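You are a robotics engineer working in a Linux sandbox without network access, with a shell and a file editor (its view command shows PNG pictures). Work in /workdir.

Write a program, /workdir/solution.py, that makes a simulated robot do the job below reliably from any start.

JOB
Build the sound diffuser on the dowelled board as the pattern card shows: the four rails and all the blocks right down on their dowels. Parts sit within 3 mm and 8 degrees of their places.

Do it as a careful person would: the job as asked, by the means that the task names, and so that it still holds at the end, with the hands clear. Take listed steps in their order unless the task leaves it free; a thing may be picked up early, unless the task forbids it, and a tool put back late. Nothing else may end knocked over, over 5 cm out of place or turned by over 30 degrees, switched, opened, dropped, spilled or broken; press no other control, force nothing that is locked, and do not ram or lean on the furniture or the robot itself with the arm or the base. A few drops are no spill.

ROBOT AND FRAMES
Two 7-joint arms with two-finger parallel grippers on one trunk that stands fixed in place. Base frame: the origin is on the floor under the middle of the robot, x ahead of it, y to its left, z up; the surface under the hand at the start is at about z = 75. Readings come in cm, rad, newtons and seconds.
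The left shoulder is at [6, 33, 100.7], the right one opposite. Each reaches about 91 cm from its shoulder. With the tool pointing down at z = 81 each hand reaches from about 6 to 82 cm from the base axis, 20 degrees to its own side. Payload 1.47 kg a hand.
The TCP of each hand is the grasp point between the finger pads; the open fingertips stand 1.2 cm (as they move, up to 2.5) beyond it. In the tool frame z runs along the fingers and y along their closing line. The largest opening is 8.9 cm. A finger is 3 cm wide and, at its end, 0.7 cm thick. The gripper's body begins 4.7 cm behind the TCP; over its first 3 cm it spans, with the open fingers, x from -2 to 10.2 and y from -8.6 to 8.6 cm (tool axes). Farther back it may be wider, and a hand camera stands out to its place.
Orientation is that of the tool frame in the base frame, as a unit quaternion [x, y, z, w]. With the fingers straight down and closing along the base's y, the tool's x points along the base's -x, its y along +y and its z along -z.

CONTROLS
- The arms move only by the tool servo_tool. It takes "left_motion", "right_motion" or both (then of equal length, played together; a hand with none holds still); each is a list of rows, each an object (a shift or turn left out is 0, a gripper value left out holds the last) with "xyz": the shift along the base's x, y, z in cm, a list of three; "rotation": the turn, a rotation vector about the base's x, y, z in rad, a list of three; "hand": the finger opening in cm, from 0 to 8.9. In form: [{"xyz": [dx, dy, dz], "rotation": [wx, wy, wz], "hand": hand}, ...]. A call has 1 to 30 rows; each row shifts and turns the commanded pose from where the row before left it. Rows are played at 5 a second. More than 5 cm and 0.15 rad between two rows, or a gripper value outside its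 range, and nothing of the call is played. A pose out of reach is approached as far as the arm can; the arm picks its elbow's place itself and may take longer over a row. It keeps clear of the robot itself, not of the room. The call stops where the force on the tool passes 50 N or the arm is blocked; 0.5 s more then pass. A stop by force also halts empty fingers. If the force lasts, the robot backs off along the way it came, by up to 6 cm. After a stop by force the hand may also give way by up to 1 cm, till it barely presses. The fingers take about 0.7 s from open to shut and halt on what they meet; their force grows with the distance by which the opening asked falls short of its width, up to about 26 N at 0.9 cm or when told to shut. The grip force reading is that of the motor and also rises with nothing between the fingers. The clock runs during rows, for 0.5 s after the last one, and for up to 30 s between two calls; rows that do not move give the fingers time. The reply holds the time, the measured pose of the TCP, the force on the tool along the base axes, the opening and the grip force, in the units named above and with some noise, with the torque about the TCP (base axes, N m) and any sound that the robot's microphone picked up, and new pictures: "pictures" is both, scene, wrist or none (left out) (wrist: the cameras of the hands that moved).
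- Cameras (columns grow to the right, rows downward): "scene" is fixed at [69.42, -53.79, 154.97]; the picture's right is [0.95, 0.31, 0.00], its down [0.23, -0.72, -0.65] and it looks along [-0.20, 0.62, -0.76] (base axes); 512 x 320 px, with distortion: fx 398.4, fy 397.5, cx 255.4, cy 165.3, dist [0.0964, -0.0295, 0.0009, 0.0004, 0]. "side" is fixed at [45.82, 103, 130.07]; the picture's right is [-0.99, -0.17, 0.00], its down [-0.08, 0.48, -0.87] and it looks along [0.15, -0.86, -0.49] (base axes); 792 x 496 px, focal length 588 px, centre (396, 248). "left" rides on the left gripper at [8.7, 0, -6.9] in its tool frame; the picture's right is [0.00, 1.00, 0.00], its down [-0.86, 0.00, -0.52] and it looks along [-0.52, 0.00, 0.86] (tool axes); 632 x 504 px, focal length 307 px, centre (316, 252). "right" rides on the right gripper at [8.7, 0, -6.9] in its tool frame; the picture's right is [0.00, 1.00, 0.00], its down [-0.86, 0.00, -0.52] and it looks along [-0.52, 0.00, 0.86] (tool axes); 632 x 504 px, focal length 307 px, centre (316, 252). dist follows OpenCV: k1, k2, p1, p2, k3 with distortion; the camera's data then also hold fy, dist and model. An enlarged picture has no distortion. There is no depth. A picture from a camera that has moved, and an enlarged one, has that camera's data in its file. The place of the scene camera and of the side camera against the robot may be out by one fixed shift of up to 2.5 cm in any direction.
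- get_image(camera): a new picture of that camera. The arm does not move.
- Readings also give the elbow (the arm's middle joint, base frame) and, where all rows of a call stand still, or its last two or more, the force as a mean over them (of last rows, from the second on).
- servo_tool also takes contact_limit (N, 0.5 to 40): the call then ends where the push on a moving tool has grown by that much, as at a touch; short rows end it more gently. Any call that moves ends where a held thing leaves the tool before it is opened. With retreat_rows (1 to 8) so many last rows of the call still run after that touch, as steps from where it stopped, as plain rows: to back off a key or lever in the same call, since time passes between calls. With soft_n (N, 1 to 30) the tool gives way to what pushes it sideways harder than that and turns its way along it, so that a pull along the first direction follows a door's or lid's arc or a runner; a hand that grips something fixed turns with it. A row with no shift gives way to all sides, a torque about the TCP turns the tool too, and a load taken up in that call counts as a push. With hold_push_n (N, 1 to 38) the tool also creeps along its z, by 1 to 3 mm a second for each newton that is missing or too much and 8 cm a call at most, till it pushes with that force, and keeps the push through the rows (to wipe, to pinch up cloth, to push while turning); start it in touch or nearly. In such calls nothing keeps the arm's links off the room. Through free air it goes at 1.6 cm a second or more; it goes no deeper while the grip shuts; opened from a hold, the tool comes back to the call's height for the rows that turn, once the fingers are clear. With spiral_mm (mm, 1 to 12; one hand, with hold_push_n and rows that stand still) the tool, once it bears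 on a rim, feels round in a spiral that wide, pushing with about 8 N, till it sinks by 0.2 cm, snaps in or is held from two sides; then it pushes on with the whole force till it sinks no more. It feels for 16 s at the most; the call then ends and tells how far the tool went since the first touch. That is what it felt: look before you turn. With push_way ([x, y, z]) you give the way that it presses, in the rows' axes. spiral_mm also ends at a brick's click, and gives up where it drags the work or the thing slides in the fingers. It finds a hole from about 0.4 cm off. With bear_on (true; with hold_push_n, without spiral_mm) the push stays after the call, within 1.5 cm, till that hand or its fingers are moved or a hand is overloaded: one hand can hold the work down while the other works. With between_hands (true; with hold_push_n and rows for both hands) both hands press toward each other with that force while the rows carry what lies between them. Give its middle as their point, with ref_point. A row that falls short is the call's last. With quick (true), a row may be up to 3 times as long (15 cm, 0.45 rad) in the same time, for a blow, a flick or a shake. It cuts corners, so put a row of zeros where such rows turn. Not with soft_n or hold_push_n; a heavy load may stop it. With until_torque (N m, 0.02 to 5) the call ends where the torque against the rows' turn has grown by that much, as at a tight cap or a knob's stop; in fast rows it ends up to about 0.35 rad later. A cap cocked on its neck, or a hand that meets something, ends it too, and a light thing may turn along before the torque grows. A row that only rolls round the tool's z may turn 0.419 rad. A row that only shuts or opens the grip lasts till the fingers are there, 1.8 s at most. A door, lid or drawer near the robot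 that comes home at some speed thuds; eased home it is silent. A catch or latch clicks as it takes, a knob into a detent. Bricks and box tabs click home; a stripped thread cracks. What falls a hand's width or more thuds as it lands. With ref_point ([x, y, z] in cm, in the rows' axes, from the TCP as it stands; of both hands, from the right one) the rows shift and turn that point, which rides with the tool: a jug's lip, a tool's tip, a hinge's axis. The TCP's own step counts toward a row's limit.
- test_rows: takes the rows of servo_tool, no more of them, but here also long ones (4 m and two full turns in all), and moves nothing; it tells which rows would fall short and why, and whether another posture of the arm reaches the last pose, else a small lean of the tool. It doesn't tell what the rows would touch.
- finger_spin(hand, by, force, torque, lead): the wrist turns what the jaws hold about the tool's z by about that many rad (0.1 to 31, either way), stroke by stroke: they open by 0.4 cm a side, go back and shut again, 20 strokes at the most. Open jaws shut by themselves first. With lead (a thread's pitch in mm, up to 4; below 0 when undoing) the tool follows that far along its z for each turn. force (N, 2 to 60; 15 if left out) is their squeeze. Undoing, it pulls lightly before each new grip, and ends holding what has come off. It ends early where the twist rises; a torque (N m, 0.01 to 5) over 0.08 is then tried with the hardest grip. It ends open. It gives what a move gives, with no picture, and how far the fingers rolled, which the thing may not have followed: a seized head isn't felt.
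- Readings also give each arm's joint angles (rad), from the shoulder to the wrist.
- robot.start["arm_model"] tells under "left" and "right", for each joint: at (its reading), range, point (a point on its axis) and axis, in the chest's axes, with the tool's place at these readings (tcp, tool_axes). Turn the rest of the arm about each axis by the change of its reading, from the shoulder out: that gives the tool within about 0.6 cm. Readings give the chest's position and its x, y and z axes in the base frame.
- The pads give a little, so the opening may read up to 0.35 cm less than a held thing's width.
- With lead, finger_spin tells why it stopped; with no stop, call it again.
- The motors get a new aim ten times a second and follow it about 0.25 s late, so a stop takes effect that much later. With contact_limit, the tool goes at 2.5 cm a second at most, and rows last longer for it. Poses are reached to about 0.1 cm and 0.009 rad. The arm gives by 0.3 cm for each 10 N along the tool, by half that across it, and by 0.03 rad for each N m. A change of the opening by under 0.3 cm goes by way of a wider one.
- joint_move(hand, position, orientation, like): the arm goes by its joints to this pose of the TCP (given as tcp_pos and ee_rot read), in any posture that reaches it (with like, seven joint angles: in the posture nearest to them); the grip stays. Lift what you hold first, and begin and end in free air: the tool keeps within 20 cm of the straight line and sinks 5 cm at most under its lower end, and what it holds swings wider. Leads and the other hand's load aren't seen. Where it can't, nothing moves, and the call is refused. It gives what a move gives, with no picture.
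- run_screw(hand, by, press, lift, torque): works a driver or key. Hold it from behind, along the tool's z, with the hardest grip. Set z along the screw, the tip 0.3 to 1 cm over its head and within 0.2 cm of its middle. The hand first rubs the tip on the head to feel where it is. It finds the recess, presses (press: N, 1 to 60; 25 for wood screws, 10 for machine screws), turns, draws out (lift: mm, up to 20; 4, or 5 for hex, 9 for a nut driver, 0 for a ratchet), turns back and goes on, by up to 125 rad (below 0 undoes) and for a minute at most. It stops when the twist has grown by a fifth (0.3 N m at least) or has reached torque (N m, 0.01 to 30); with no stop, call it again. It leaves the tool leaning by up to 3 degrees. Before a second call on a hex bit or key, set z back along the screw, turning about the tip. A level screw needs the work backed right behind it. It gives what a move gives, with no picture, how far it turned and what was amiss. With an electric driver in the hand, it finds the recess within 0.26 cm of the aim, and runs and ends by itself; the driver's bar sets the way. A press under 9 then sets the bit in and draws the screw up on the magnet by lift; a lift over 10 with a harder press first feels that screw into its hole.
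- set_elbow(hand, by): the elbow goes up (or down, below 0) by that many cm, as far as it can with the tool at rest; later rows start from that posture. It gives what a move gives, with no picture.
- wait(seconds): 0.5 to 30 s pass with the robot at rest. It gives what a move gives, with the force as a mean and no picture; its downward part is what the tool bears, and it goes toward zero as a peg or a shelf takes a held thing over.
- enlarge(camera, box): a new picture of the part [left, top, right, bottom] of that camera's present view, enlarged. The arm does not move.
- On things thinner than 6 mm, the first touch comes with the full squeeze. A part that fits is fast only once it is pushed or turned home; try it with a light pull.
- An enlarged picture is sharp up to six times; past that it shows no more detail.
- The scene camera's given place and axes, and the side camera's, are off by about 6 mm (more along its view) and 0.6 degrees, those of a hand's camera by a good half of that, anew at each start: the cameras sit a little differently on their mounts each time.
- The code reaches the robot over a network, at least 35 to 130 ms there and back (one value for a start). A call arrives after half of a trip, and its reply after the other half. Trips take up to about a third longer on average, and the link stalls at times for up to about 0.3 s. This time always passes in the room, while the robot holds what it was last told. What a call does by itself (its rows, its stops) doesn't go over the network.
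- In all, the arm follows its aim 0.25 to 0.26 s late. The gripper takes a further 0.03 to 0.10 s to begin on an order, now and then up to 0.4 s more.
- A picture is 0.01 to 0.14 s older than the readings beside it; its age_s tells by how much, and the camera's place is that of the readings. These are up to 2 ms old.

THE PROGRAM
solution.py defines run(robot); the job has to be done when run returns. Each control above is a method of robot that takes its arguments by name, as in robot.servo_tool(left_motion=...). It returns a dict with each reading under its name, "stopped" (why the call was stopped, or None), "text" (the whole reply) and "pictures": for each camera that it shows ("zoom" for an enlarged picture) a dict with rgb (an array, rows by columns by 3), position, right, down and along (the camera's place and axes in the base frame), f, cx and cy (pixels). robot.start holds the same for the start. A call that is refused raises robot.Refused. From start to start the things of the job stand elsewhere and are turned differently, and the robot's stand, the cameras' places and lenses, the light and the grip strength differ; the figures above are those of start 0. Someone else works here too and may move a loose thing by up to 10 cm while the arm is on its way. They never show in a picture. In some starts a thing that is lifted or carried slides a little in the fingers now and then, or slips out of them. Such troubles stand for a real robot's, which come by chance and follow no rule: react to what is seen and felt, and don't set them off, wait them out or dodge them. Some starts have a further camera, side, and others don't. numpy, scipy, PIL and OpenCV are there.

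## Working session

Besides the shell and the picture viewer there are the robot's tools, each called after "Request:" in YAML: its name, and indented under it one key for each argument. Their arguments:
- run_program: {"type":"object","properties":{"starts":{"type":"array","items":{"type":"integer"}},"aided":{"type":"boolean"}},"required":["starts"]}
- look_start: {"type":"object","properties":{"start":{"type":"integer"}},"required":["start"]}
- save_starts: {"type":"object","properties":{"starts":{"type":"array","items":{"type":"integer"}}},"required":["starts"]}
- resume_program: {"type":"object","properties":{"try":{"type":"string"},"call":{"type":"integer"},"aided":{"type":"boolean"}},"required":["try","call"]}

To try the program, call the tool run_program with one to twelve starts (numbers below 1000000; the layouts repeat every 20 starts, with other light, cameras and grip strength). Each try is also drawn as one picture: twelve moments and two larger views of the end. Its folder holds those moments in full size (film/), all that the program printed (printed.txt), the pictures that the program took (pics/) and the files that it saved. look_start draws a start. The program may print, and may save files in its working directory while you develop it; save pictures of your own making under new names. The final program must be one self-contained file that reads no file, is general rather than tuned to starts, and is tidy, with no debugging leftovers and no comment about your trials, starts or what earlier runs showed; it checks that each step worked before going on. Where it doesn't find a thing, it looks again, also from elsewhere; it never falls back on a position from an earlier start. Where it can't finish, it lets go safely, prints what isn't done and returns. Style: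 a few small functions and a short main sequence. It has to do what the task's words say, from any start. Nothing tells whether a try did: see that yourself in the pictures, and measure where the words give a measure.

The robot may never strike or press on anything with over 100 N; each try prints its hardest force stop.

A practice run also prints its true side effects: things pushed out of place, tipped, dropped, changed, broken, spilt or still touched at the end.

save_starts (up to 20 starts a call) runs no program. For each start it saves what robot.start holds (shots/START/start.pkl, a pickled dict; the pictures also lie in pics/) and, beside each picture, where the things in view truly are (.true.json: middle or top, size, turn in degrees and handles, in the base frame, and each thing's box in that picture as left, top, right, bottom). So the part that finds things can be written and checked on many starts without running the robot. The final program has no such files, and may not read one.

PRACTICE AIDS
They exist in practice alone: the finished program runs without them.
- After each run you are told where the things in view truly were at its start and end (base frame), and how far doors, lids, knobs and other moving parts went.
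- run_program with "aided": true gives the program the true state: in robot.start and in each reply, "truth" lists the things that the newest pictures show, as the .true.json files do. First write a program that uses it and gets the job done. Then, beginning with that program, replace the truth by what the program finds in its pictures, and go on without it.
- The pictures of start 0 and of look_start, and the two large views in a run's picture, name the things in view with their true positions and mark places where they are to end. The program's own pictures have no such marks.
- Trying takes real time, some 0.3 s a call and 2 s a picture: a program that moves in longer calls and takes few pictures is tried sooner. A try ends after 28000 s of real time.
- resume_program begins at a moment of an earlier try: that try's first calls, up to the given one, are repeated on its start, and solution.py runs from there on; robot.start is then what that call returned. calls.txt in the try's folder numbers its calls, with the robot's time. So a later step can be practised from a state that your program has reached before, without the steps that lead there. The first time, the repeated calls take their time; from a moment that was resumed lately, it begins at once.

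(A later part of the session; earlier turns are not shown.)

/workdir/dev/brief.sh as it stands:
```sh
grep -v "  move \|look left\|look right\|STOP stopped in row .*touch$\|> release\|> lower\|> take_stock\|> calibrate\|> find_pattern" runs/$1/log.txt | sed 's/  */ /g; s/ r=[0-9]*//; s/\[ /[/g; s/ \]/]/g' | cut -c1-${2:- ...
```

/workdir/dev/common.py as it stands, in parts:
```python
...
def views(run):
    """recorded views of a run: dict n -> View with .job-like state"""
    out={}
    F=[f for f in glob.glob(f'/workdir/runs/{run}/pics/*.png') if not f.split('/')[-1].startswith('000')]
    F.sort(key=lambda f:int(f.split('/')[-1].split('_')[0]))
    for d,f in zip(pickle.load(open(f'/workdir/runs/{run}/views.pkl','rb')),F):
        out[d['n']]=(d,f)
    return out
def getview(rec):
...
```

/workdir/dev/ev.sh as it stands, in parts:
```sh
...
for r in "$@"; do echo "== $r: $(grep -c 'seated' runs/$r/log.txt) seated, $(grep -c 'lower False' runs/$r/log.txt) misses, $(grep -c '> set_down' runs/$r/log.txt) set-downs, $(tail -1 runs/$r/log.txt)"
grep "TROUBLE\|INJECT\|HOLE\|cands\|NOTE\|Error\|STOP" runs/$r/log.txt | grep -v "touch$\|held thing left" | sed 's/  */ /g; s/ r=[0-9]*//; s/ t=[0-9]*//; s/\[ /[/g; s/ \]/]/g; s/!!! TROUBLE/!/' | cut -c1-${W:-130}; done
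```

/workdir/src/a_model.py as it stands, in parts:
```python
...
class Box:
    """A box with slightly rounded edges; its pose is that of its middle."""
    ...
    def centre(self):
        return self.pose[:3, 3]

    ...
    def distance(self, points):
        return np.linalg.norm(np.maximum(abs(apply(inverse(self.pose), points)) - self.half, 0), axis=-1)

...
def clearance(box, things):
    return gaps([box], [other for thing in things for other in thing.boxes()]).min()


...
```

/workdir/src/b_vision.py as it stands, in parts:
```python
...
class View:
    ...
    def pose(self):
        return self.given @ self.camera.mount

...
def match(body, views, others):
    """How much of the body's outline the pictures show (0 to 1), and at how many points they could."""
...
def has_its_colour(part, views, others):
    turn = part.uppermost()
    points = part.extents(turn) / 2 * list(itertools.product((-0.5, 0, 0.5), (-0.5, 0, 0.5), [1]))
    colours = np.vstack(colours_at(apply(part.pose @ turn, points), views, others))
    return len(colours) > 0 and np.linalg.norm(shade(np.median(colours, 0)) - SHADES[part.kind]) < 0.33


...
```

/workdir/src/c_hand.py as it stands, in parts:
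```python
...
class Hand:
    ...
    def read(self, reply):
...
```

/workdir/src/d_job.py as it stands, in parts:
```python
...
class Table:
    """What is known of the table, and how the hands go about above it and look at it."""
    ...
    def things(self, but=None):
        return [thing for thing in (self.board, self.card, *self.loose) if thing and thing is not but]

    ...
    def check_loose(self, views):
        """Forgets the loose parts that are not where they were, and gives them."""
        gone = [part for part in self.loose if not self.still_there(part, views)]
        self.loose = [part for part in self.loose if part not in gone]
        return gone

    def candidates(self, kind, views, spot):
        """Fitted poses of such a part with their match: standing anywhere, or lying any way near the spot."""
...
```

```bash
cd /workdir && cat dev/mo.py dev/common.py | head -70; grep -v "NOTE" runs/017_start0/log.txt | sed 's/  */ /g; s/\[ /[/g; s/ \]/]/g' | awk -F'[][ ]' '($2>=764 && $2<=812)' | cut -c1-170 | grep -v "move r"
```

```text
exec(open('/workdir/dev/common.py').read())
ims=[];C={}
sc=float(sys.argv[1]);cols=int(sys.argv[2]);over=sys.argv[3]=='1'
for a in sys.argv[4:]:
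    run,ns=a.split(':')
    R=views(run)
    for n in ns.split(','):
        v=getview(R[int(n)]);im=draw(v,v.things if over else [],scale=1)
        im=cv2.resize(im,None,fx=sc,fy=sc,interpolation=cv2.INTER_AREA if sc<1 else cv2.INTER_CUBIC)
        cv2.putText(im,run[4:]+':'+n,(5,16),0,.55,(255,255,0),2);ims.append(im)
save(ims,cols)
import sys,pickle,glob,time,json
import numpy as np,cv2
np.set_printoptions(suppress=True,linewidth=200,precision=3)
for f in sorted(glob.glob('/workdir/src/*.py')): exec(compile(open(f).read(),f,'exec'))
class Cam:
    def __init__(s): s.mount=np.eye(4);s.tint=np.zeros(3)
def toolpose(r,h):
    T=frame(r[h+'_tcp_pos']);T[:3,:3]=Rotation.from_quat(r[h+'_ee_rot']).as_matrix();return T@np.diag([-1,1,-1,1])
def load(run):
    L=pickle.load(open(run+'/log.pkl','rb'));C={'left':Cam(),'right':Cam()};V=[]
    for tag,cam,box,p,r,truth in L:
        if cam not in C: continue
        v=View(p,C[cam],toolpose(r,cam),r[cam+'_opening']);v.tag=tag;v.name=cam;v.truth=truth;v.rgb=p['rgb'];V.append(v)
    return C,V
def truth_of(s):
    T={}
    for f in glob.glob(f'/workdir/shots/{s%20}/pics/*.true.json'):
        for t in json.load(open(f))['things']: T[(t['name'],tuple(t['centre']))]=t
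    return list(T.values())
def draw(v,bodies,others=(),scale=1,gamma=.7):
    im=(255*(np.clip(v.image,0,255)/255)**gamma).astype('u1')
    if scale!=1: im=cv2.resize(im,None,fx=scale,fy=scale,interpolation=cv2.INTER_CUBIC)
    for b in bodies:
        P,T=b.contour(v)
        s=v.sees(P,[x for o in {b,*others,*bodies} for x in o.boxes()])
        for q in v.project(P[s]): cv2.circle(im,tuple(np.round(((q+.5)*scale-.5)*16).astype(int)),12,(0,255,0),-1,cv2.LINE_AA,4)
    return im
def save(ims,cols,name='pics/a.png'):
    ims=list(ims)
    while len(ims)%cols: ims.append(ims[0]*0)
    cv2.imwrite('/workdir/'+name,np.vstack([np.hstack(ims[i:i+cols]) for i in range(0,len(ims),cols)])[...,::-1])
def mstr(M): return f"{M[:3,3].round(3)} {np.degrees(Rotation.from_matrix(M[:3,:3]).as_rotvec()).round(2)}"
def views(run):
    """recorded views of a run: dict n -> View with .job-like state"""
    out={}
    F=[f for f in glob.glob(f'/workdir/runs/{run}/pics/*.png') if not f.split('/')[-1].startswith('000')]
    F.sort(key=lambda f:int(f.split('/')[-1].split('_')[0]))
    for d,f in zip(pickle.load(open(f'/workdir/runs/{run}/views.pkl','rb')),F):
        out[d['n']]=(d,f)
    return out
def getview(rec):
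    d,f=rec
    g=d['given'];c=Cam();c.mount=d['mount']
    rgb=cv2.imread(f)[...,::-1]
    v=View(dict(position=g[:3,3],right=g[:3,0],down=g[:3,1],along=g[:3,2],f=306.9,cx=316,cy=252,rgb=rgb),c,d['pose'],d['opening'])
    v.d=d;v.rgb=rgb;v.board=None;v.hand=d['pose']
    if d['board']:
        v.board=Board(d['board'][0]);k=[x[0] for x in d['board'][1][4:]];v.board.lay_out([k[i:i+4] for i in range(0,16,4)])
        for s,x in zip(v.board.slots,d['board'][1]): s.filled=x[1]
    v.loose=[Part(*x) for x in d['loose']]
    v.load=d['load'] and Part(d['load'][0],d['pose']@inverse(d['load'][1]))
    v.things=[x for x in [v.board,*v.loose,v.load] if x]
    return v
[764 t=1987 r=3418] look left
[764 t=1987 r=3418] seated teal 0.96 dz -0.12
[764 t=1987 r=3418] > move_aside teal@[64.08 -15.94 80.] [3. 0. 0.] 
[764 t=1987 r=3418] > pick teal@[64.08 -15.94 80.] [3. 0. 0.] right [0. 0. 4.2] [90. 0. 0.] 
[765 t=1990 r=3422] move l [28. 50. 108.] [90. 0. 0.] err [-0.08 -0.12 -0.07] [-0.16 0.16 0.32] F [0.9 0. 0.6] o 8.84 q [15. 90. -146.] -128 st 38 
[768 t=1996 r=3428] look right
[768 t=1996 r=3428] fit teal 0.79 [64.25 -16.13 80.] [1.7 0. 0.] moved [0.16 -0.2 0.] [-1.4 0. 0.]
[768 t=1996 r=3428] HOLE teal@[64.24 -16.12 80.] [-177.9 0. -180.]
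[768 t=1996 r=3428] > move_aside teal@[64.24 -16.12 80.] [-177.9 0. -180.] 
[768 t=1996 r=3429] > pick teal@[64.24 -16.12 80.] [-177.9 0. -180.] left [0. 1.55 -3.85] [-90. 45. 180.] 
[771 t=2008 r=3440] move l [64.07 -11.39 92.49] [-87.9 -45. -0.] err [-0.04 -0.18 0.11] [0.02 0.23 0.37] F [0.5 -0.3 -0.1] o 8.84 q [112. 89. 85.] 129 st 57 
[772 t=2008 r=3441] look left
[772 t=2008 r=3441] fit teal 0.81 [64.08 -15.97 80.] [-179.1 0. 180.] moved [0.15 0.16 0.] [1.1 0. 0.]
[773 t=2011 r=3445] move l [64.01 -11.24 87.03] [-89.1 -45. -0.] err [-0.01 -0.08 0.02] [-0. 0.27 0.38] F [-0.2 -0.2 0.1] o 5.33 q [114. 87. 80.] 128 st 56 6
[774 t=2014 r=3448] move l [64.06 -14.42 83.85] [-89.1 -45. -0.] err [-0.08 0.05 -0.02] [-0. 0.27 0.38] F [-0.9 -0.1 -0.5] o 5.33 q [116. 82. 82.] 130 st 58 6
[775 t=2015 r=3450] > set_down left 
[776 t=2015 r=3450] place teal@[52.79 -4.57 77.06] [136.3 0. 90.] hand [50.13 -7.35 78.66] [-133.7 45. 0.]
[777 t=2018 r=3453] move l [64.02 -14.4 98.35] [-89.1 -45. -0.] err [0.06 -0.02 -0.02] [-0.01 0.33 0.53] F [-0.7 0.5 -0.9] o 4.12 q [110. 90. 92.] 130 st 59 
[778 t=2021 r=3460] move l [50.13 -7.35 98.35] [-133.7 45. 0.] err [-0.01 -0.07 0.02] [-0.37 -0.43 -0.11] F [0.5 -0.1 -0.6] o 4.12 q [61. 96. 60.] 89 st 57 
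[779 t=2021 r=3461] look left
[779 t=2021 r=3461] load 0.97 in hand [-1.57 -0.06 -4.03] slid [0.02 -0.06 -0.18] [0.4 2.2 0.2]
[780 t=2029 r=3474] move l [50.17 -7.44 80.15] [-134. 42.8 -0.6] err [0.07 -0.1 0.02] [-0.22 -0.22 -0.23] F [-0.2 0. -1.2] o 4.12 q [62. 79. 70.] 89 st 55 6
[781 t=2032 r=3478] STOP stopped in row 10 (left hand): touch
[781 t=2032 r=3478] move l [50.17 -7.44 78.15] [-134. 42.8 -0.6] err [-0.03 -0.13 0.67] [0.11 -0.35 -0.25] F [0. -0.6 0.6] o 4.12 q [58. 76. 73.] 89 st 55 4
[783 t=2035 r=3481] move l [50.14 -7.57 92.5] [-134. 42.8 -0.6] err [-0.03 0.13 0.03] [-0.42 -0.03 -0.28] F [-0.4 -0.2 -0.5] o 5.34 q [51. 83. 67.] 89 st 56 
[784 t=2035 r=3482] look left
[784 t=2035 r=3482] > move_aside teal@[52.76 -4.71 77.06] [136. 0. 90.] 
[784 t=2035 r=3483] > pick teal@[52.76 -4.71 77.06] [136. 0. 90.] left [0. 1.8 0.6] [90. 60. 0.] 
[786 t=2038 r=3486] move l [54.74 -2.65 92.49] [-134. -30. -0.] err [0.01 0.03 0.04] [-0.09 0.09 0.18] F [0.5 -0.2 0.2] o 8.85 q [77. 108. 46.] 82 st 58 
[787 t=2038 r=3488] look left
[787 t=2038 r=3488] fit teal 0.91 [52.71 -4.76 77.06] [135.9 0. 90.] moved [0. 0. -0.07] [0. -0.1 0.]
[787 t=2038 r=3488] HOLE teal@[52.71 -4.76 77.06] [-44.1 0. 90.]
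[787 t=2038 r=3488] > move_aside teal@[52.71 -4.76 77.06] [-44.1 0. 90.] 
[787 t=2038 r=3488] > pick teal@[52.71 -4.76 77.06] [-44.1 0. 90.] left [0. 1.61 0.85] [-90. -45. 0.] 
[788 t=2040 r=3489] move l [54.74 -2.64 98.51] [-134. -30. -0.] err [-0.04 0.15 0.02] [0.05 0.03 0.17] F [-0.2 -1. 0.5] o 8.85 q [75. 112. 51.] 82 st 59 
[788 t=2040 r=3489] > untangle 
[789 t=2042 r=3491] < untangle [25. -24. -16. 121. -7. 82. 11.]
[791 t=2046 r=3494] move l [49.91 -7.65 92.49] [-134.1 45. -0.] err [0.04 -0.06 -0.14] [-0.45 0.26 0.06] F [-0.1 -0.1 0.7] o 8.85 q [-54. 85. 124.] 89 st 55 
[792 t=2046 r=3495] look left
[792 t=2046 r=3495] fit teal 1.00 [52.78 -4.7 77.06] [-43.9 0. 90.] moved [0.01 0. -0.09] [0. 0.2 0.]
[793 t=2051 r=3499] move l [49.98 -7.61 81.85] [-133.9 45. -0.] err [0.04 -0.06 0.02] [-0.35 0.3 -0.06] F [-0.2 -0.2 -0.1] o 5.38 q [-57. 77. 132.] 89 st 55 6
[794 t=2053 r=3502] move l [52.19 -5.32 78.67] [-133.9 45. -0.] err [0.02 -0.01 0.07] [-0.45 0.26 -0.1] F [0.9 1.4 -0.2] o 5.38 q [-59. 72. 133.] 86 st 54 6
[795 t=2055 r=3504] > set_down left 
[796 t=2055 r=3504] place teal@[49.79 -0.07 80.] [91. 0. 0.] hand [48.08 -0.1 80.86] [1. -45.5 0.]
[797 t=2057 r=3507] move l [52.2 -5.32 87.88] [-133.9 45. -0.] err [0.04 -0.02 0.08] [-0.35 0.3 -0.06] F [-0.2 0.6 -0.6] o 4.09 q [-55. 78. 125.] 86 st 54 
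[799 t=2065 r=3518] !!! TROUBLE a teal part slipped out of the fingers [49.92 -0.03 90.8]
[799 t=2065 r=3518] move l [48.08 -0.1 91.73] [1. -45.5 0.] err [0.13 0.05 -0.08] [-0.1 -0.29 -0.16] F [0.1 -0.3 -0.6] o 2.83 q [-79. 37. -70.] -141 st 35 
[799 t=2065 r=3518] > recover ([49.92 -0.03 90.8]) 
[799 t=2065 r=3518] > look_around [49.92 -0.03 90.8] 
[800 t=2066 r=3519] STOP stopped in row 2 (left hand): the held thing left the tool; the commanded pose is now the measured one
[800 t=2066 r=3519] move l [48.15 -0.07 98.49] [1. -45.5 0.] err [-0.03 -0.14 -5.83] [-0.37 -0.55 -0.4] F [-1.2 -0.8 1.6] o 0.0 q [-78. 36. -72.] -141 st 37 
[800 t=2066 r=3519] > untangle 
[801 t=2068 r=3521] < untangle [25. -24. -16. 121. -6. 82. 11.]
[802 t=2071 r=3524] move l [28. 50. 108.] [90. 0. 0.] err [-0.03 0.07 0.07] [0.24 -0.08 0.] F [-0.4 0.3 -0.5] o 8.87 q [-33. 103. -86.] -128 st 38 
[804 t=2076 r=3533] look right
[806 t=2080 r=3538] look right
[808 t=2081 r=3541] look right
[810 t=2084 r=3544] look right
[812 t=2087 r=3549] look right
[812 t=2087 r=3552] > take_stock [5] [49.92 -0.03 90.8] 
[812 t=2087 r=3564] cands teal ['0.93[49.9 -0.2 80.][0. 0. 1.]', '0.93[49.9 -0.2 80.][0. 0. 1.]', '0.93[49.9 -0.2 80.][0. 0. 1.]']
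[812 t=2087 r=3564] < take_stock [0, 0, 0, 0, 0]
[812 t=2087 r=3565] > pick teal@[49.91 -0.16 80.] [90.6 0. 0.] left [0. 0. 4.] [0. 0. 0.] 
```

```bash
cd /workdir && python3 dev/mo.py 1 2 0 017_start0:768,772,787,792
```

```text
(no output)
```

View /workdir/pics/a.png

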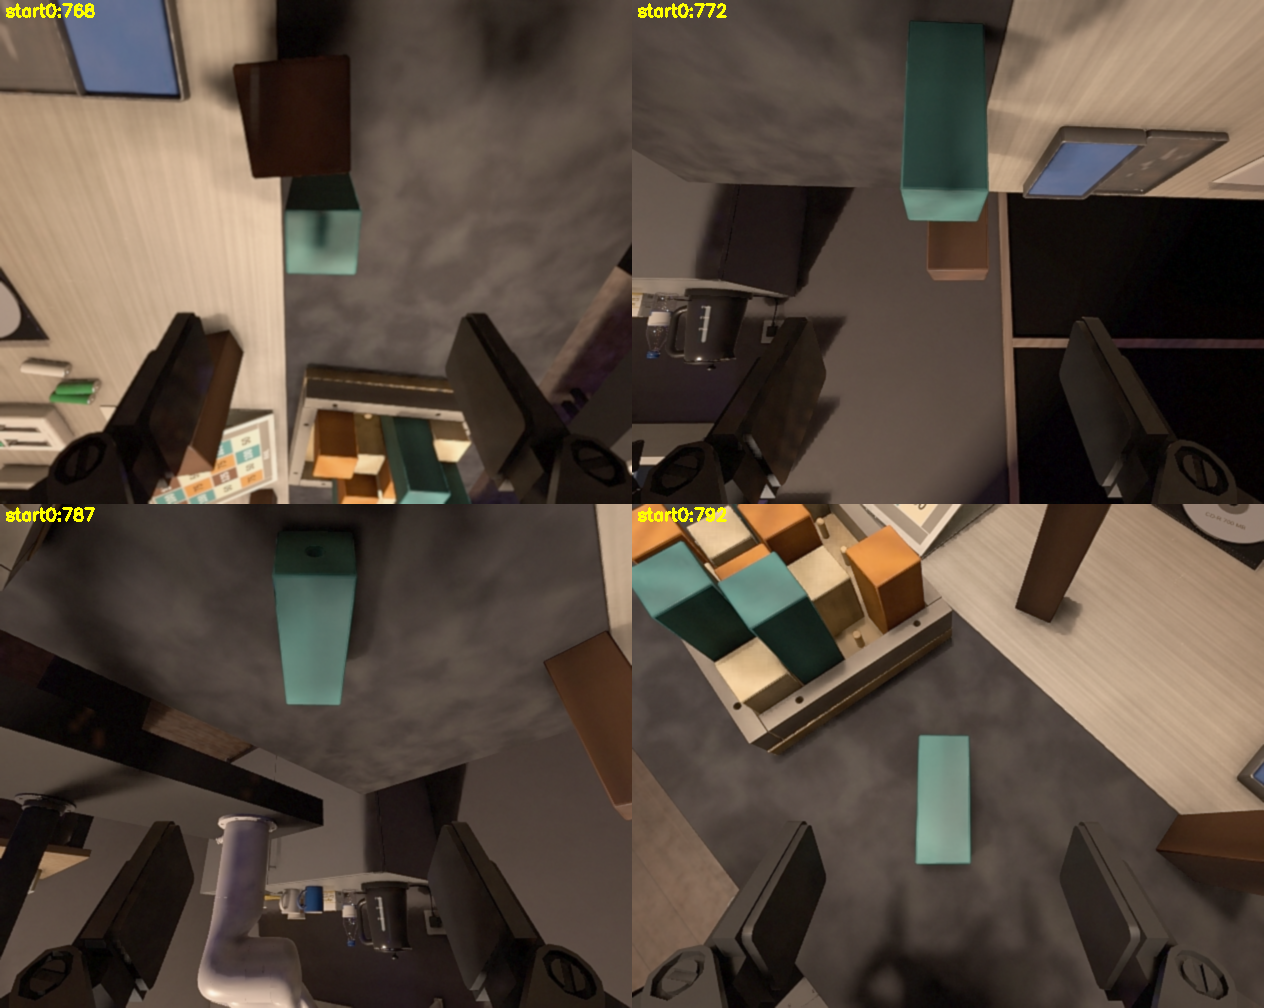

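```bash
cd /workdir && grep "look " runs/017_start0/log.txt | awk -F'[][ ]' '($2>=233 && $2<=245){printf $2","}'; echo; grep "look " runs/017_start1/log.txt | awk -F'[][ ]' '($2>=98 && $2<=109){printf $2","}'; cat dev/hunt0.py; python3 dev/mo.py 0.67 3 1 017_start0:235,239,243 017_start1:100,104,108
```

```text
235,237,239,241,243,245,
100,102,104,106,108,exec(open('/workdir/dev/common.py').read())
def hunt(kind, turn, views, solids, spot, N=600000, M=100000, keep=250, kids=50):
    random, half = np.random.default_rng(), Part(kind, turn).extents(turn) / 2
    faces, best = [Faces(view, kind) for view in views], max(len(views) // 2, 2)
    agreed = lambda scores: np.sort(scores, 0)[-best:].prod(0)
    guesses = random.uniform(-1, 1, (N, 6)) * (22, 22, 1, 90, 45, 45) + (*spot[:2], 0, 0, 0, 0)
    guesses[guesses[:, 2] < -0.5, 4:] = 0
    guesses[:, 2] = TABLE + 2 * half[2] + 12 * np.maximum(guesses[:, 2]+.5, 0) ** 2/2.25
    odds = agreed([face.at(face.likeness, face.pixels(guesses[:, :3])) for face in faces]) ** (2/best)+1e-9
    guesses = guesses[random.choice(N, M, p=odds / odds.sum())]
    guesses[:, 3] = random.uniform(-90, 90, M)
    guesses[:, 4:] *= random.uniform(-1.2, 1.2, (M, 2))
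    for spread in 1, 0.8, 0.6, 0.45, 0.3, 0.2, 0.15, 0.1:
        axes = Rotation.from_euler("ZYX", guesses[:, 3:], degrees=True).as_matrix()
        corners = (half * CORNERS[[1, 3, 7, 5]] - (0, 0, half[2])) @ axes.swapaxes(1, 2)
        guesses[:, 2] = np.maximum(guesses[:, 2], TABLE + 2 * half[2] * axes[:, 2, 2] - corners[..., 2].min(1))
        score = agreed([face.score(corners + guesses[:, None, :3], 1 + 3 * spread) for face in faces])
        order = np.argsort(-score)[:8000]
        order = order[np.sort(np.unique(np.rint(guesses[order] / (1.5, 1.5, 2, 30, 30, 30)), axis=0, return_index=True)[1])]
        middles = guesses[order, :3] - half[2] * axes[order, :, 2]
        free = np.min([box.distance(middles) for box in solids], 0) > 0.5 * half.min()
        order, middles = order[free][:keep], middles[free][:keep]
        steps = random.normal(0, spread, (kids, len(order), 6)) * (0.7, 0.7, 0.7, 8, 10, 10)
        steps[0] = 0
        guesses = (guesses[order] + steps).reshape(-1, 6)
    poses = np.tile(np.eye(4), (len(order), 1, 1))
    poses[:, :3, :3], poses[:, :3, 3] = axes[order], middles
    return poses[:8] @ inverse(turn), score[order][:8]**(1/best)
def ups(kind):
    return [np.eye(4),frame(pitch=90)]+([frame(yaw=90)@frame(pitch=90)@frame(yaw=90)] if kind=='rail' else [])
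if __name__=='__main__':
  ims=[]
  for run,ns,kind,spot in [('013_start0',(393,395,397),'brown',(54.8,-.8)),('013_start0',(485,487,489),'brown',(71.8,41.8)),('013_start1',(144,146,148),'cream',(38.7,60)),('013_start1',(378,380,382),'teal',(55.5,-11.5)),('013_start4',(320,322,324),'teal',(54.6,51.1))]:
    R=views(run);V=[getview(R[n]) for n in ns];v=V[-1]
    things=v.things+[Box(v.d['card'],(21,19,9))]
    C=[];t=time.time()
    for turn in ups(kind):
        P,S=hunt(kind,turn,V,[b for x in things for b in x.boxes()],spot)
        for p,s in zip(P,S):
            part=Part(kind,p);q=refine(part,V,things,np.eye(6),[.5,.5,.5,.1,.1,.1]);C.append((q,s,part))
    C.sort(key=lambda c:-c[0])
    print(run,ns,f'{time.time()-t:.1f}s')
    for q,s,p in C[:3]+C[8:9]: print(f'  {q:.2f} {s:.2f}',p.centre.round(2),p.pose[2,:3].round(2),round(p.corners()[:,2].min(),2))
    for v in V:
        c=v.project(C[0][2].centre).astype(int);im=np.pad(draw(v,[C[0][2]],things,2),((160,160),(160,160),(0,0)))
        ims.append(im[2*c[1]+30:2*c[1]+290,2*c[0]+30:2*c[0]+290])
  save(ims,6)
```

View /workdir/pics/a.png

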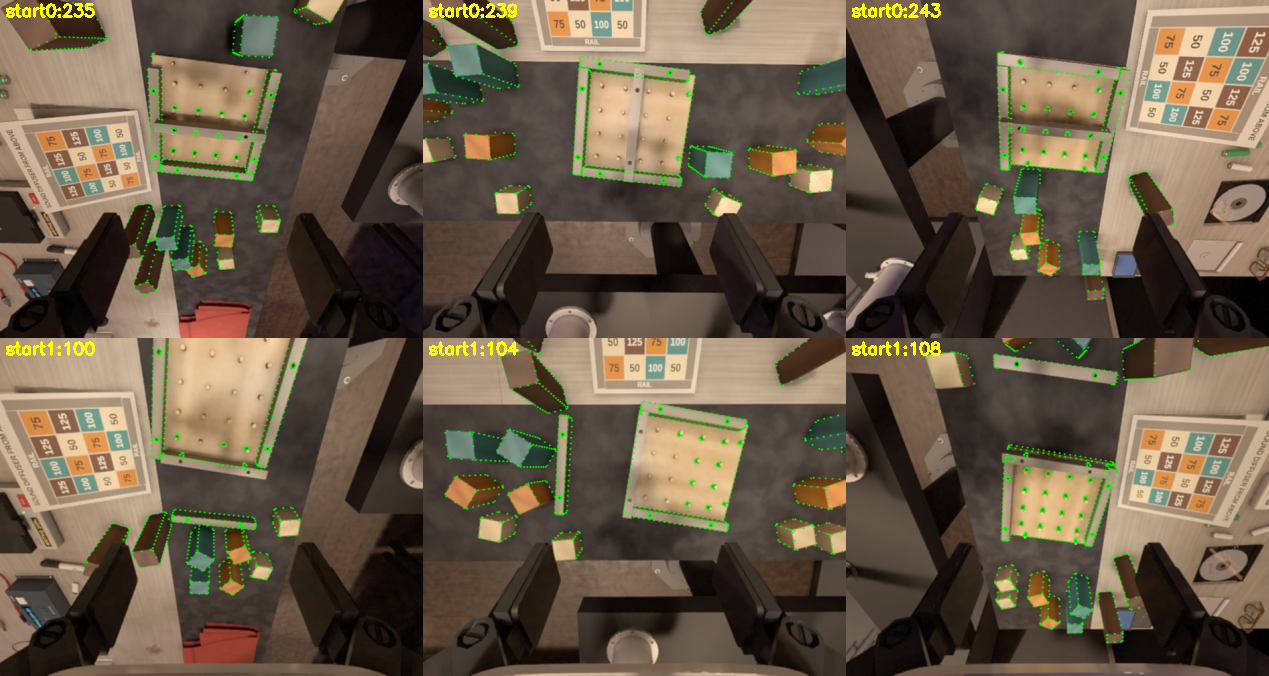

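```bash
cd /workdir && for r in 016_start0 016_start1 016_start13 016_start7; do echo $r; grep "cands\|> take_stock \[5\]" runs/$r/log.txt | sed 's/  */ /g; s/ r=[0-9]*//; s/ t=[0-9]*//; s/\[ /[/g; s/ \]/]/g' | grep -B1 "\['0.\(6[5-9]\|[7-9]\)" | grep -v "^--" | cut -c1-140 | head -14; done
```

```text
016_start0
[100] > take_stock [5] [58.15 44.57 90.87] 
[100] cands cream ['0.97[50.7 56.8 77.5][0. 0. 1.]', '0.90[40.1 -0.3 77.5][0. 0. 1.]', '0.78[39.4 41.8 77.5][0. 0. 1.]']
[100] cands orange ['0.91[58.9 56.3 78.8][0. 0. 1.]', '0.72[44.9 44. 77.1][1. 0. 0.]', '0.60[64.7 42.2 78.8][0. 0. 1.]']
[100] cands teal ['0.97[52.7 43. 79.1][0.87 -0.01 0.5]', '0.97[52.7 43. 79.1][0.87 -0. 0.5]', '0.97[52.7 43. 79.1][0.87 -0. 0.5]']
[118] > take_stock [5] [55.35 21.61 90.91] 
[118] cands rail ['0.90[55.6 23.8 79.7][0.15 0.51 0.84]', '0.62[55.7 24.9 79.7][0.08 0.99 -0.11]', '0.59[84.7 25.6 76.3][0. 0. 1.]']
[185] > take_stock [5] [53.71 30.32 92.07] 
[185] cands cream ['0.96[40.2 -0.2 77.5][0. 0. 1.]', '0.96[52. 34.6 77.1][1. 0. 0.]', '0.96[52. 34.6 77.1][1. 0. 0.]']
[278] > take_stock [5] [46.55 -2.78 97.01] 
[278] cands cream ['0.89[39.4 -0.1 77.1][1. 0. 0.]', '0.76[39.3 -0.4 76.6][1. -0.04 -0.09]', '0.56[50. 24.5 77.5][0. 0. 1.]']
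016_start1
[47] > take_stock [5] [51.12 3.11 87.46] 
[47] cands rail ['0.95[47.9 8. 76.3][0. 0. 1.]', '0.95[48.3 37.6 76.3][0. 0. 1.]', '0.89[51.9 -0.8 75.8][0. 1. 0.]']
[47] cands orange ['0.93[46.4 -8.2 78.8][0. 0. 1.]', '0.93[46.4 -8.2 78.8][0. 0. 1.]', '0.93[46.4 -8.2 78.8][0. 0. 1.]']
[114] > take_stock [5] [49.15 4.48 90.83] 
[114] cands rail ['0.98[47.9 8. 76.3][0. 0. 1.]', '0.97[50.1 -0.7 78.2][0.26 0.96 0.04]', '0.97[50.1 -0.7 78.2][0.26 0.96 0.04]']
[114] cands teal ['0.92[55.3 -11.5 80.][0. 0. 1.]', '0.66[59.5 -6. 77.1][1. 0. 0.]', '0.44[59.3 -6.3 80.][0.76 0.17 0.63]']
016_start13
[100] > take_stock [5] [54.68 32.7 90.82] 
[100] cands teal ['0.96[54.8 32.7 80.][0. 0. 1.]', '0.96[54.8 32.7 80.][0. 0. 1.]', '0.96[54.8 32.7 80.][0. 0. 1.]']
[118] > take_stock [5] [48.58 16.49 94.49] 
[118] cands teal ['0.96[54.6 -17.9 80.][0. 0. 1.]', '0.92[47.5 2.7 80.8][0.99 -0. 0.12]', '0.92[57.2 40.3 80.][0. 0. 1.]']
[309] > take_stock [5] [45.64 -29.27 78.75] 
[309] cands orange ['0.96[47.9 -24. 78.8][0. 0. 1.]', '0.95[47.9 -24. 78.8][0. 0. 1.]', '0.95[47.9 -24. 78.8][0. 0. 1.]']
[326] cands orange ['1.00[49.8 14.3 78.8][0. 0. 1.]', '0.91[51. -22.8 79.][0.68 0. -0.74]', '0.91[51. -22.8 79.][-0. -0.68 0.74]']
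[326] cands teal ['0.92[58.2 -34.5 77.1][1. 0. 0.]', '0.92[58.2 -34.5 77.1][1. 0. 0.]', '0.92[58.2 -34.5 77.1][1. 0. 0.]']
[373] > take_stock [5] [44.67 28.72 88.7] 
[373] cands orange ['0.89[45.2 27.7 77.1][1. 0. 0.]', '0.89[45.2 27.7 77.1][1. 0. 0.]', '0.89[45.2 27.7 77.1][1. 0. 0.]']
[390] > take_stock [5] [45.21 27.75 90.47] 
[390] cands orange ['0.82[45.8 35.7 77.1][1. 0. 0.]', '0.82[45.8 35.7 77.1][1. 0. 0.]', '0.82[45.8 35.7 77.1][1. 0. 0.]']
[406] > take_stock [5] [45.78 35.77 94.55] 
[406] cands orange ['0.95[43.8 23.7 77.7][0.9 -0.44 0.01]', '0.95[43.8 23.7 77.7][0.9 -0.44 0.01]', '0.94[43.8 23.7 77.7][0.9 -0.44 0.01]']
016_start7
[151] > take_stock [5] [39.71 19.19 92.3] 
[151] cands cream ['0.92[29.5 -0.9 77.5][0. 0. 1.]', '0.89[30.3 37.2 77.5][0. 0. 1.]', '0.53[65.4 15.4 77.5][0. 0. 1.]']
[161] > take_stock [5] [44.87 13.18 74.18] 
[161] cands cream ['0.92[29.5 -0.9 77.5][0. 0. 1.]', '0.92[30.3 37.2 77.5][0. 0. 1.]', '0.62[69.7 22.5 77.5][0. 0. 1.]']
[171] > take_stock [5] [46.82 39.7 78.63] 
[171] cands cream ['0.89[30.2 37.2 77.5][0. 0. 1.]', '0.86[29.4 -1. 77.5][0. 0. 1.]', '0.75[74. 20.9 77.5][0. 0. 1.]']
[182] > take_stock [5] [44.6 -13.6 73.81] 
[182] cands cream ['0.91[29.6 -1. 77.5][0. 0. 1.]', '0.69[40.3 -23.3 77.5][0. 0. 1.]', '0.67[43.6 -10.9 77.5][0. 0. 1.]']
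[193] > take_stock [5] [60.23 33.99 77.13] 
[193] cands cream ['0.88[30.2 37.3 77.5][0. 0. 1.]', '0.83[29.4 -0.8 77.5][0. 0. 1.]', '0.53[73.7 18.1 77.5][0. 0. 1.]']
[204] > take_stock [5] [65.1 -7.6 76.55] 
[204] cands cream ['0.92[29.7 -1. 77.5][0. 0. 1.]', '0.54[42.4 19. 77.5][0. 0. 1.]', '0.54[73.3 27.2 77.5][0. 0. 1.]']
[215] > take_stock [5] [43.17 59.87 77.14] 
[215] cands cream ['0.91[30.1 37.2 77.5][0. 0. 1.]', '0.69[36.6 46.5 77.5][0. 0. 1.]', '0.66[29.9 23.8 77.5][0. 0. 1.]']
```

```bash
cd /workdir && cat > dev/hunttest.py <<'E'
exec(open('/workdir/dev/common.py').read())
import warnings;warnings.simplefilter('ignore')
if len(sys.argv)>1 and sys.argv[1].endswith('.py'): exec(open(sys.argv[1]).read())
CASES=[('017_start0',243,'rail',(55.5,17.9),(55.44,17.9,80.64)),('017_start0',253,'rail',(55.5,17.9),(55.44,17.9,80.64)),('017_start0',263,'rail',(55.5,30),(55.44,17.9,80.64)),
('017_start1',108,'rail',(50.8,32.3),(50.6,32.3,79.5)),('017_start1',118,'rail',(51,22.8),(50.6,32.3,79.5)),('017_start1',150,'rail',(60,40),(50.6,32.3,79.5)),
('017_start0',68,'rail',(49.2,22.1),(38.5,30.3,75.8)),('017_start1',168,'rail',(50.7,32.5),(51.2,34.5,75.8)),
('016_start0',100,'orange',(58.15,44.57),(44.9,44,77.1)),('016_start0',100,'teal',(58.15,44.57),(52.7,43,79.1)),('016_start0',118,'rail',(55.35,21.6),(55.6,23.8,79.7)),
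('016_start0',185,'cream',(53.7,30.3),(52,34.6,77.1)),('016_start0',278,'cream',(46.5,-2.8),(39.4,-.1,77.1)),('016_start1',47,'rail',(51,3),(51.9,-.8,75.8)),
('016_start1',114,'rail',(49,4.5),(50.1,-.7,78.2)),('016_start1',114,'teal',(49,4.5),(59.5,-6,77.1)),('016_start13',118,'teal',(48.6,16.5),(47.5,2.7,80.8)),
('016_start13',326,'orange',(48,-24),(51,-22.8,79)),('016_start13',406,'orange',(45.8,35.8),(43.8,23.7,77.7))]
sel=[int(a) for a in sys.argv[1:] if a.isdigit()] or range(len(CASES))
for i in sel:
    run,n,kind,spot,true=CASES[i]
    R=views(run);ns=[k for k in R if k<=n][-5:];V=[getview(R[k]) for k in ns];v=V[-1]
    T=Table.__new__(Table);T.board=v.board;T.card=Box(v.d['card'],(21,19,9));T.loose=[p for p in v.loose]
    T.check_loose(V)
    t=time.time();C=sorted(T.candidates(kind,V,np.array([*spot,80.])),key=lambda c:-c[0])
    ok=[(q,p) for q,p in C if T.believes(p,V)] if hasattr(T,'believes') else [(q,p) for q,p in C if match(p,V,T.things())[1]>=30 and clearance(p,[T.board,*T.loose])>-.9 and T.card.distance(p.centre)>.5 and has_its_colour(p,V,T.things())]
    good=[q for q,p in ok if np.linalg.norm(p.centre-true)<1.0];bad=[(q,p) for q,p in ok if np.linalg.norm(p.centre-true)>=1.0]
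    raw=[q for q,p in C if np.linalg.norm(p.centre-true)<1.0]
    print(i,run,n,kind,f'{time.time()-t:.0f}s','good',np.round(good[:1],2),len(good),'raw',np.round(raw[:1],2),'bad',[f'{q:.2f}{p.centre.round(1)}{p.pose[2,:3].round(1)}' for q,p in bad[:2]],flush=True)
E
(python3 dev/hunttest.py 0 1 2 3 4 5 6 7 > /tmp/h1.txt &  python3 dev/hunttest.py 8 9 10 11 12 13 14 15 16 17 18 > /tmp/h2.txt; wait); cat /tmp/h1.txt /tmp/h2.txt | sed 's/  */ /g'
```

```text
0 017_start0 243 rail 26s good [] 0 raw [] bad ['0.33[65. 26.5 83.5][-0.7 0.6 0.4]', '0.33[65.1 25.9 83.4][-0.8 0.5 0.4]']
1 017_start0 253 rail 26s good [] 0 raw [] bad ['0.30[65.5 26. 82.1][-0.6 0.7 0.4]', '0.26[58.2 23.4 85.4][-0.8 -0.6 0.3]']
2 017_start0 263 rail 26s good [0.89] 1 raw [0.89] bad ['0.69[55.7 18.6 81.8][ 0. 0.9 -0.4]', '0.30[92. 45.2 76.3][0. 0. 1.]']
3 017_start1 108 rail 27s good [] 0 raw [] bad ['0.35[42.9 23.6 80.3][ 0.3 -0.9 0.3]', '0.23[59.5 24.7 82.6][-0.1 0.3 0.9]']
4 017_start1 118 rail 25s good [] 0 raw [] bad ['0.40[59.7 28.6 80.1][-0.2 1. 0.2]', '0.27[59.7 24.4 82. ][0.3 0.3 0.9]']
5 017_start1 150 rail 29s good [] 0 raw [] bad ['0.32[75.8 41.8 82.5][-0.7 0.7 0.1]', '0.24[76.1 41.9 83.8][-0.8 0.6 0.2]']
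6 017_start0 68 rail 25s good [0.95] 3 raw [0.95] bad ['0.34[67.5 30.2 77.4][0.1 0.6 0.8]', '0.32[65.7 26.2 81. ][-0.4 0.5 0.8]']
7 017_start1 168 rail 27s good [0.88] 5 raw [0.88] bad ['0.25[57.7 33.4 86.6][-0.8 0.5 0.3]', '0.25[59.8 26. 81.6][-0.3 0.3 0.9]']
8 016_start0 100 orange 15s good [] 0 raw [0.72] bad ['0.47[70.7 29.8 79.7][ 0.7 -0.1 -0.7]', '0.41[70.5 30.1 80. ][0.8 0.2 0.6]']
9 016_start0 100 teal 18s good [0.97] 4 raw [0.97] bad ['0.48[54.3 43.1 78.1][ 1. -0. 0.3]', '0.41[53.8 43.7 80.5][0.9 0.3 0.2]']
10 016_start0 118 rail 25s good [] 0 raw [] bad ['0.52[55.5 24.8 80. ][0. 1. 0.3]', '0.51[55.5 24.8 80. ][0. 1. 0.3]']
11 016_start0 185 cream 19s good [0.96] 9 raw [0.96] bad []
12 016_start0 278 cream 19s good [0.86] 2 raw [0.86] bad []
13 016_start1 47 rail 26s good [0.89] 5 raw [0.89] bad ['0.51[52. -0.6 77.2][ 0.1 1. -0.1]', '0.29[60. 22. 81.2][0.1 0.3 1. ]']
14 016_start1 114 rail 28s good [0.97] 6 raw [0.97] bad ['0.35[47.6 0.5 83.1][ 0.9 -0.5 0.1]', '0.31[46.5 0.9 85.3][ 0.9 -0.3 0.1]']
15 016_start1 114 teal 17s good [0.66] 1 raw [0.66] bad ['0.41[59.4 -6.4 80.1][ 0.2 -0.7 0.7]', '0.33[59.3 -6.2 79.4][ 0.2 -0.7 0.6]']
16 016_start13 118 teal 18s good [] 0 raw [0.32] bad ['0.28[45.3 5.8 82.4][-0.8 0.4 0.4]', '0.23[46.5 5.1 80.7][-0.7 0.6 0.4]']
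17 016_start13 326 orange 15s good [0.91] 9 raw [0.91] bad ['0.38[ 51. -22.7 81.4][ 0.7 -0. 0.7]', '0.27[ 51.6 -21.1 78.8][0. 0. 1.]']
18 016_start13 406 orange 15s good [0.95] 4 raw [0.95] bad ['0.21[42.1 25.2 78.8][0.7 0.6 0.3]', '0.21[43.3 25.9 79.3][0.6 0.7 0.4]']
```

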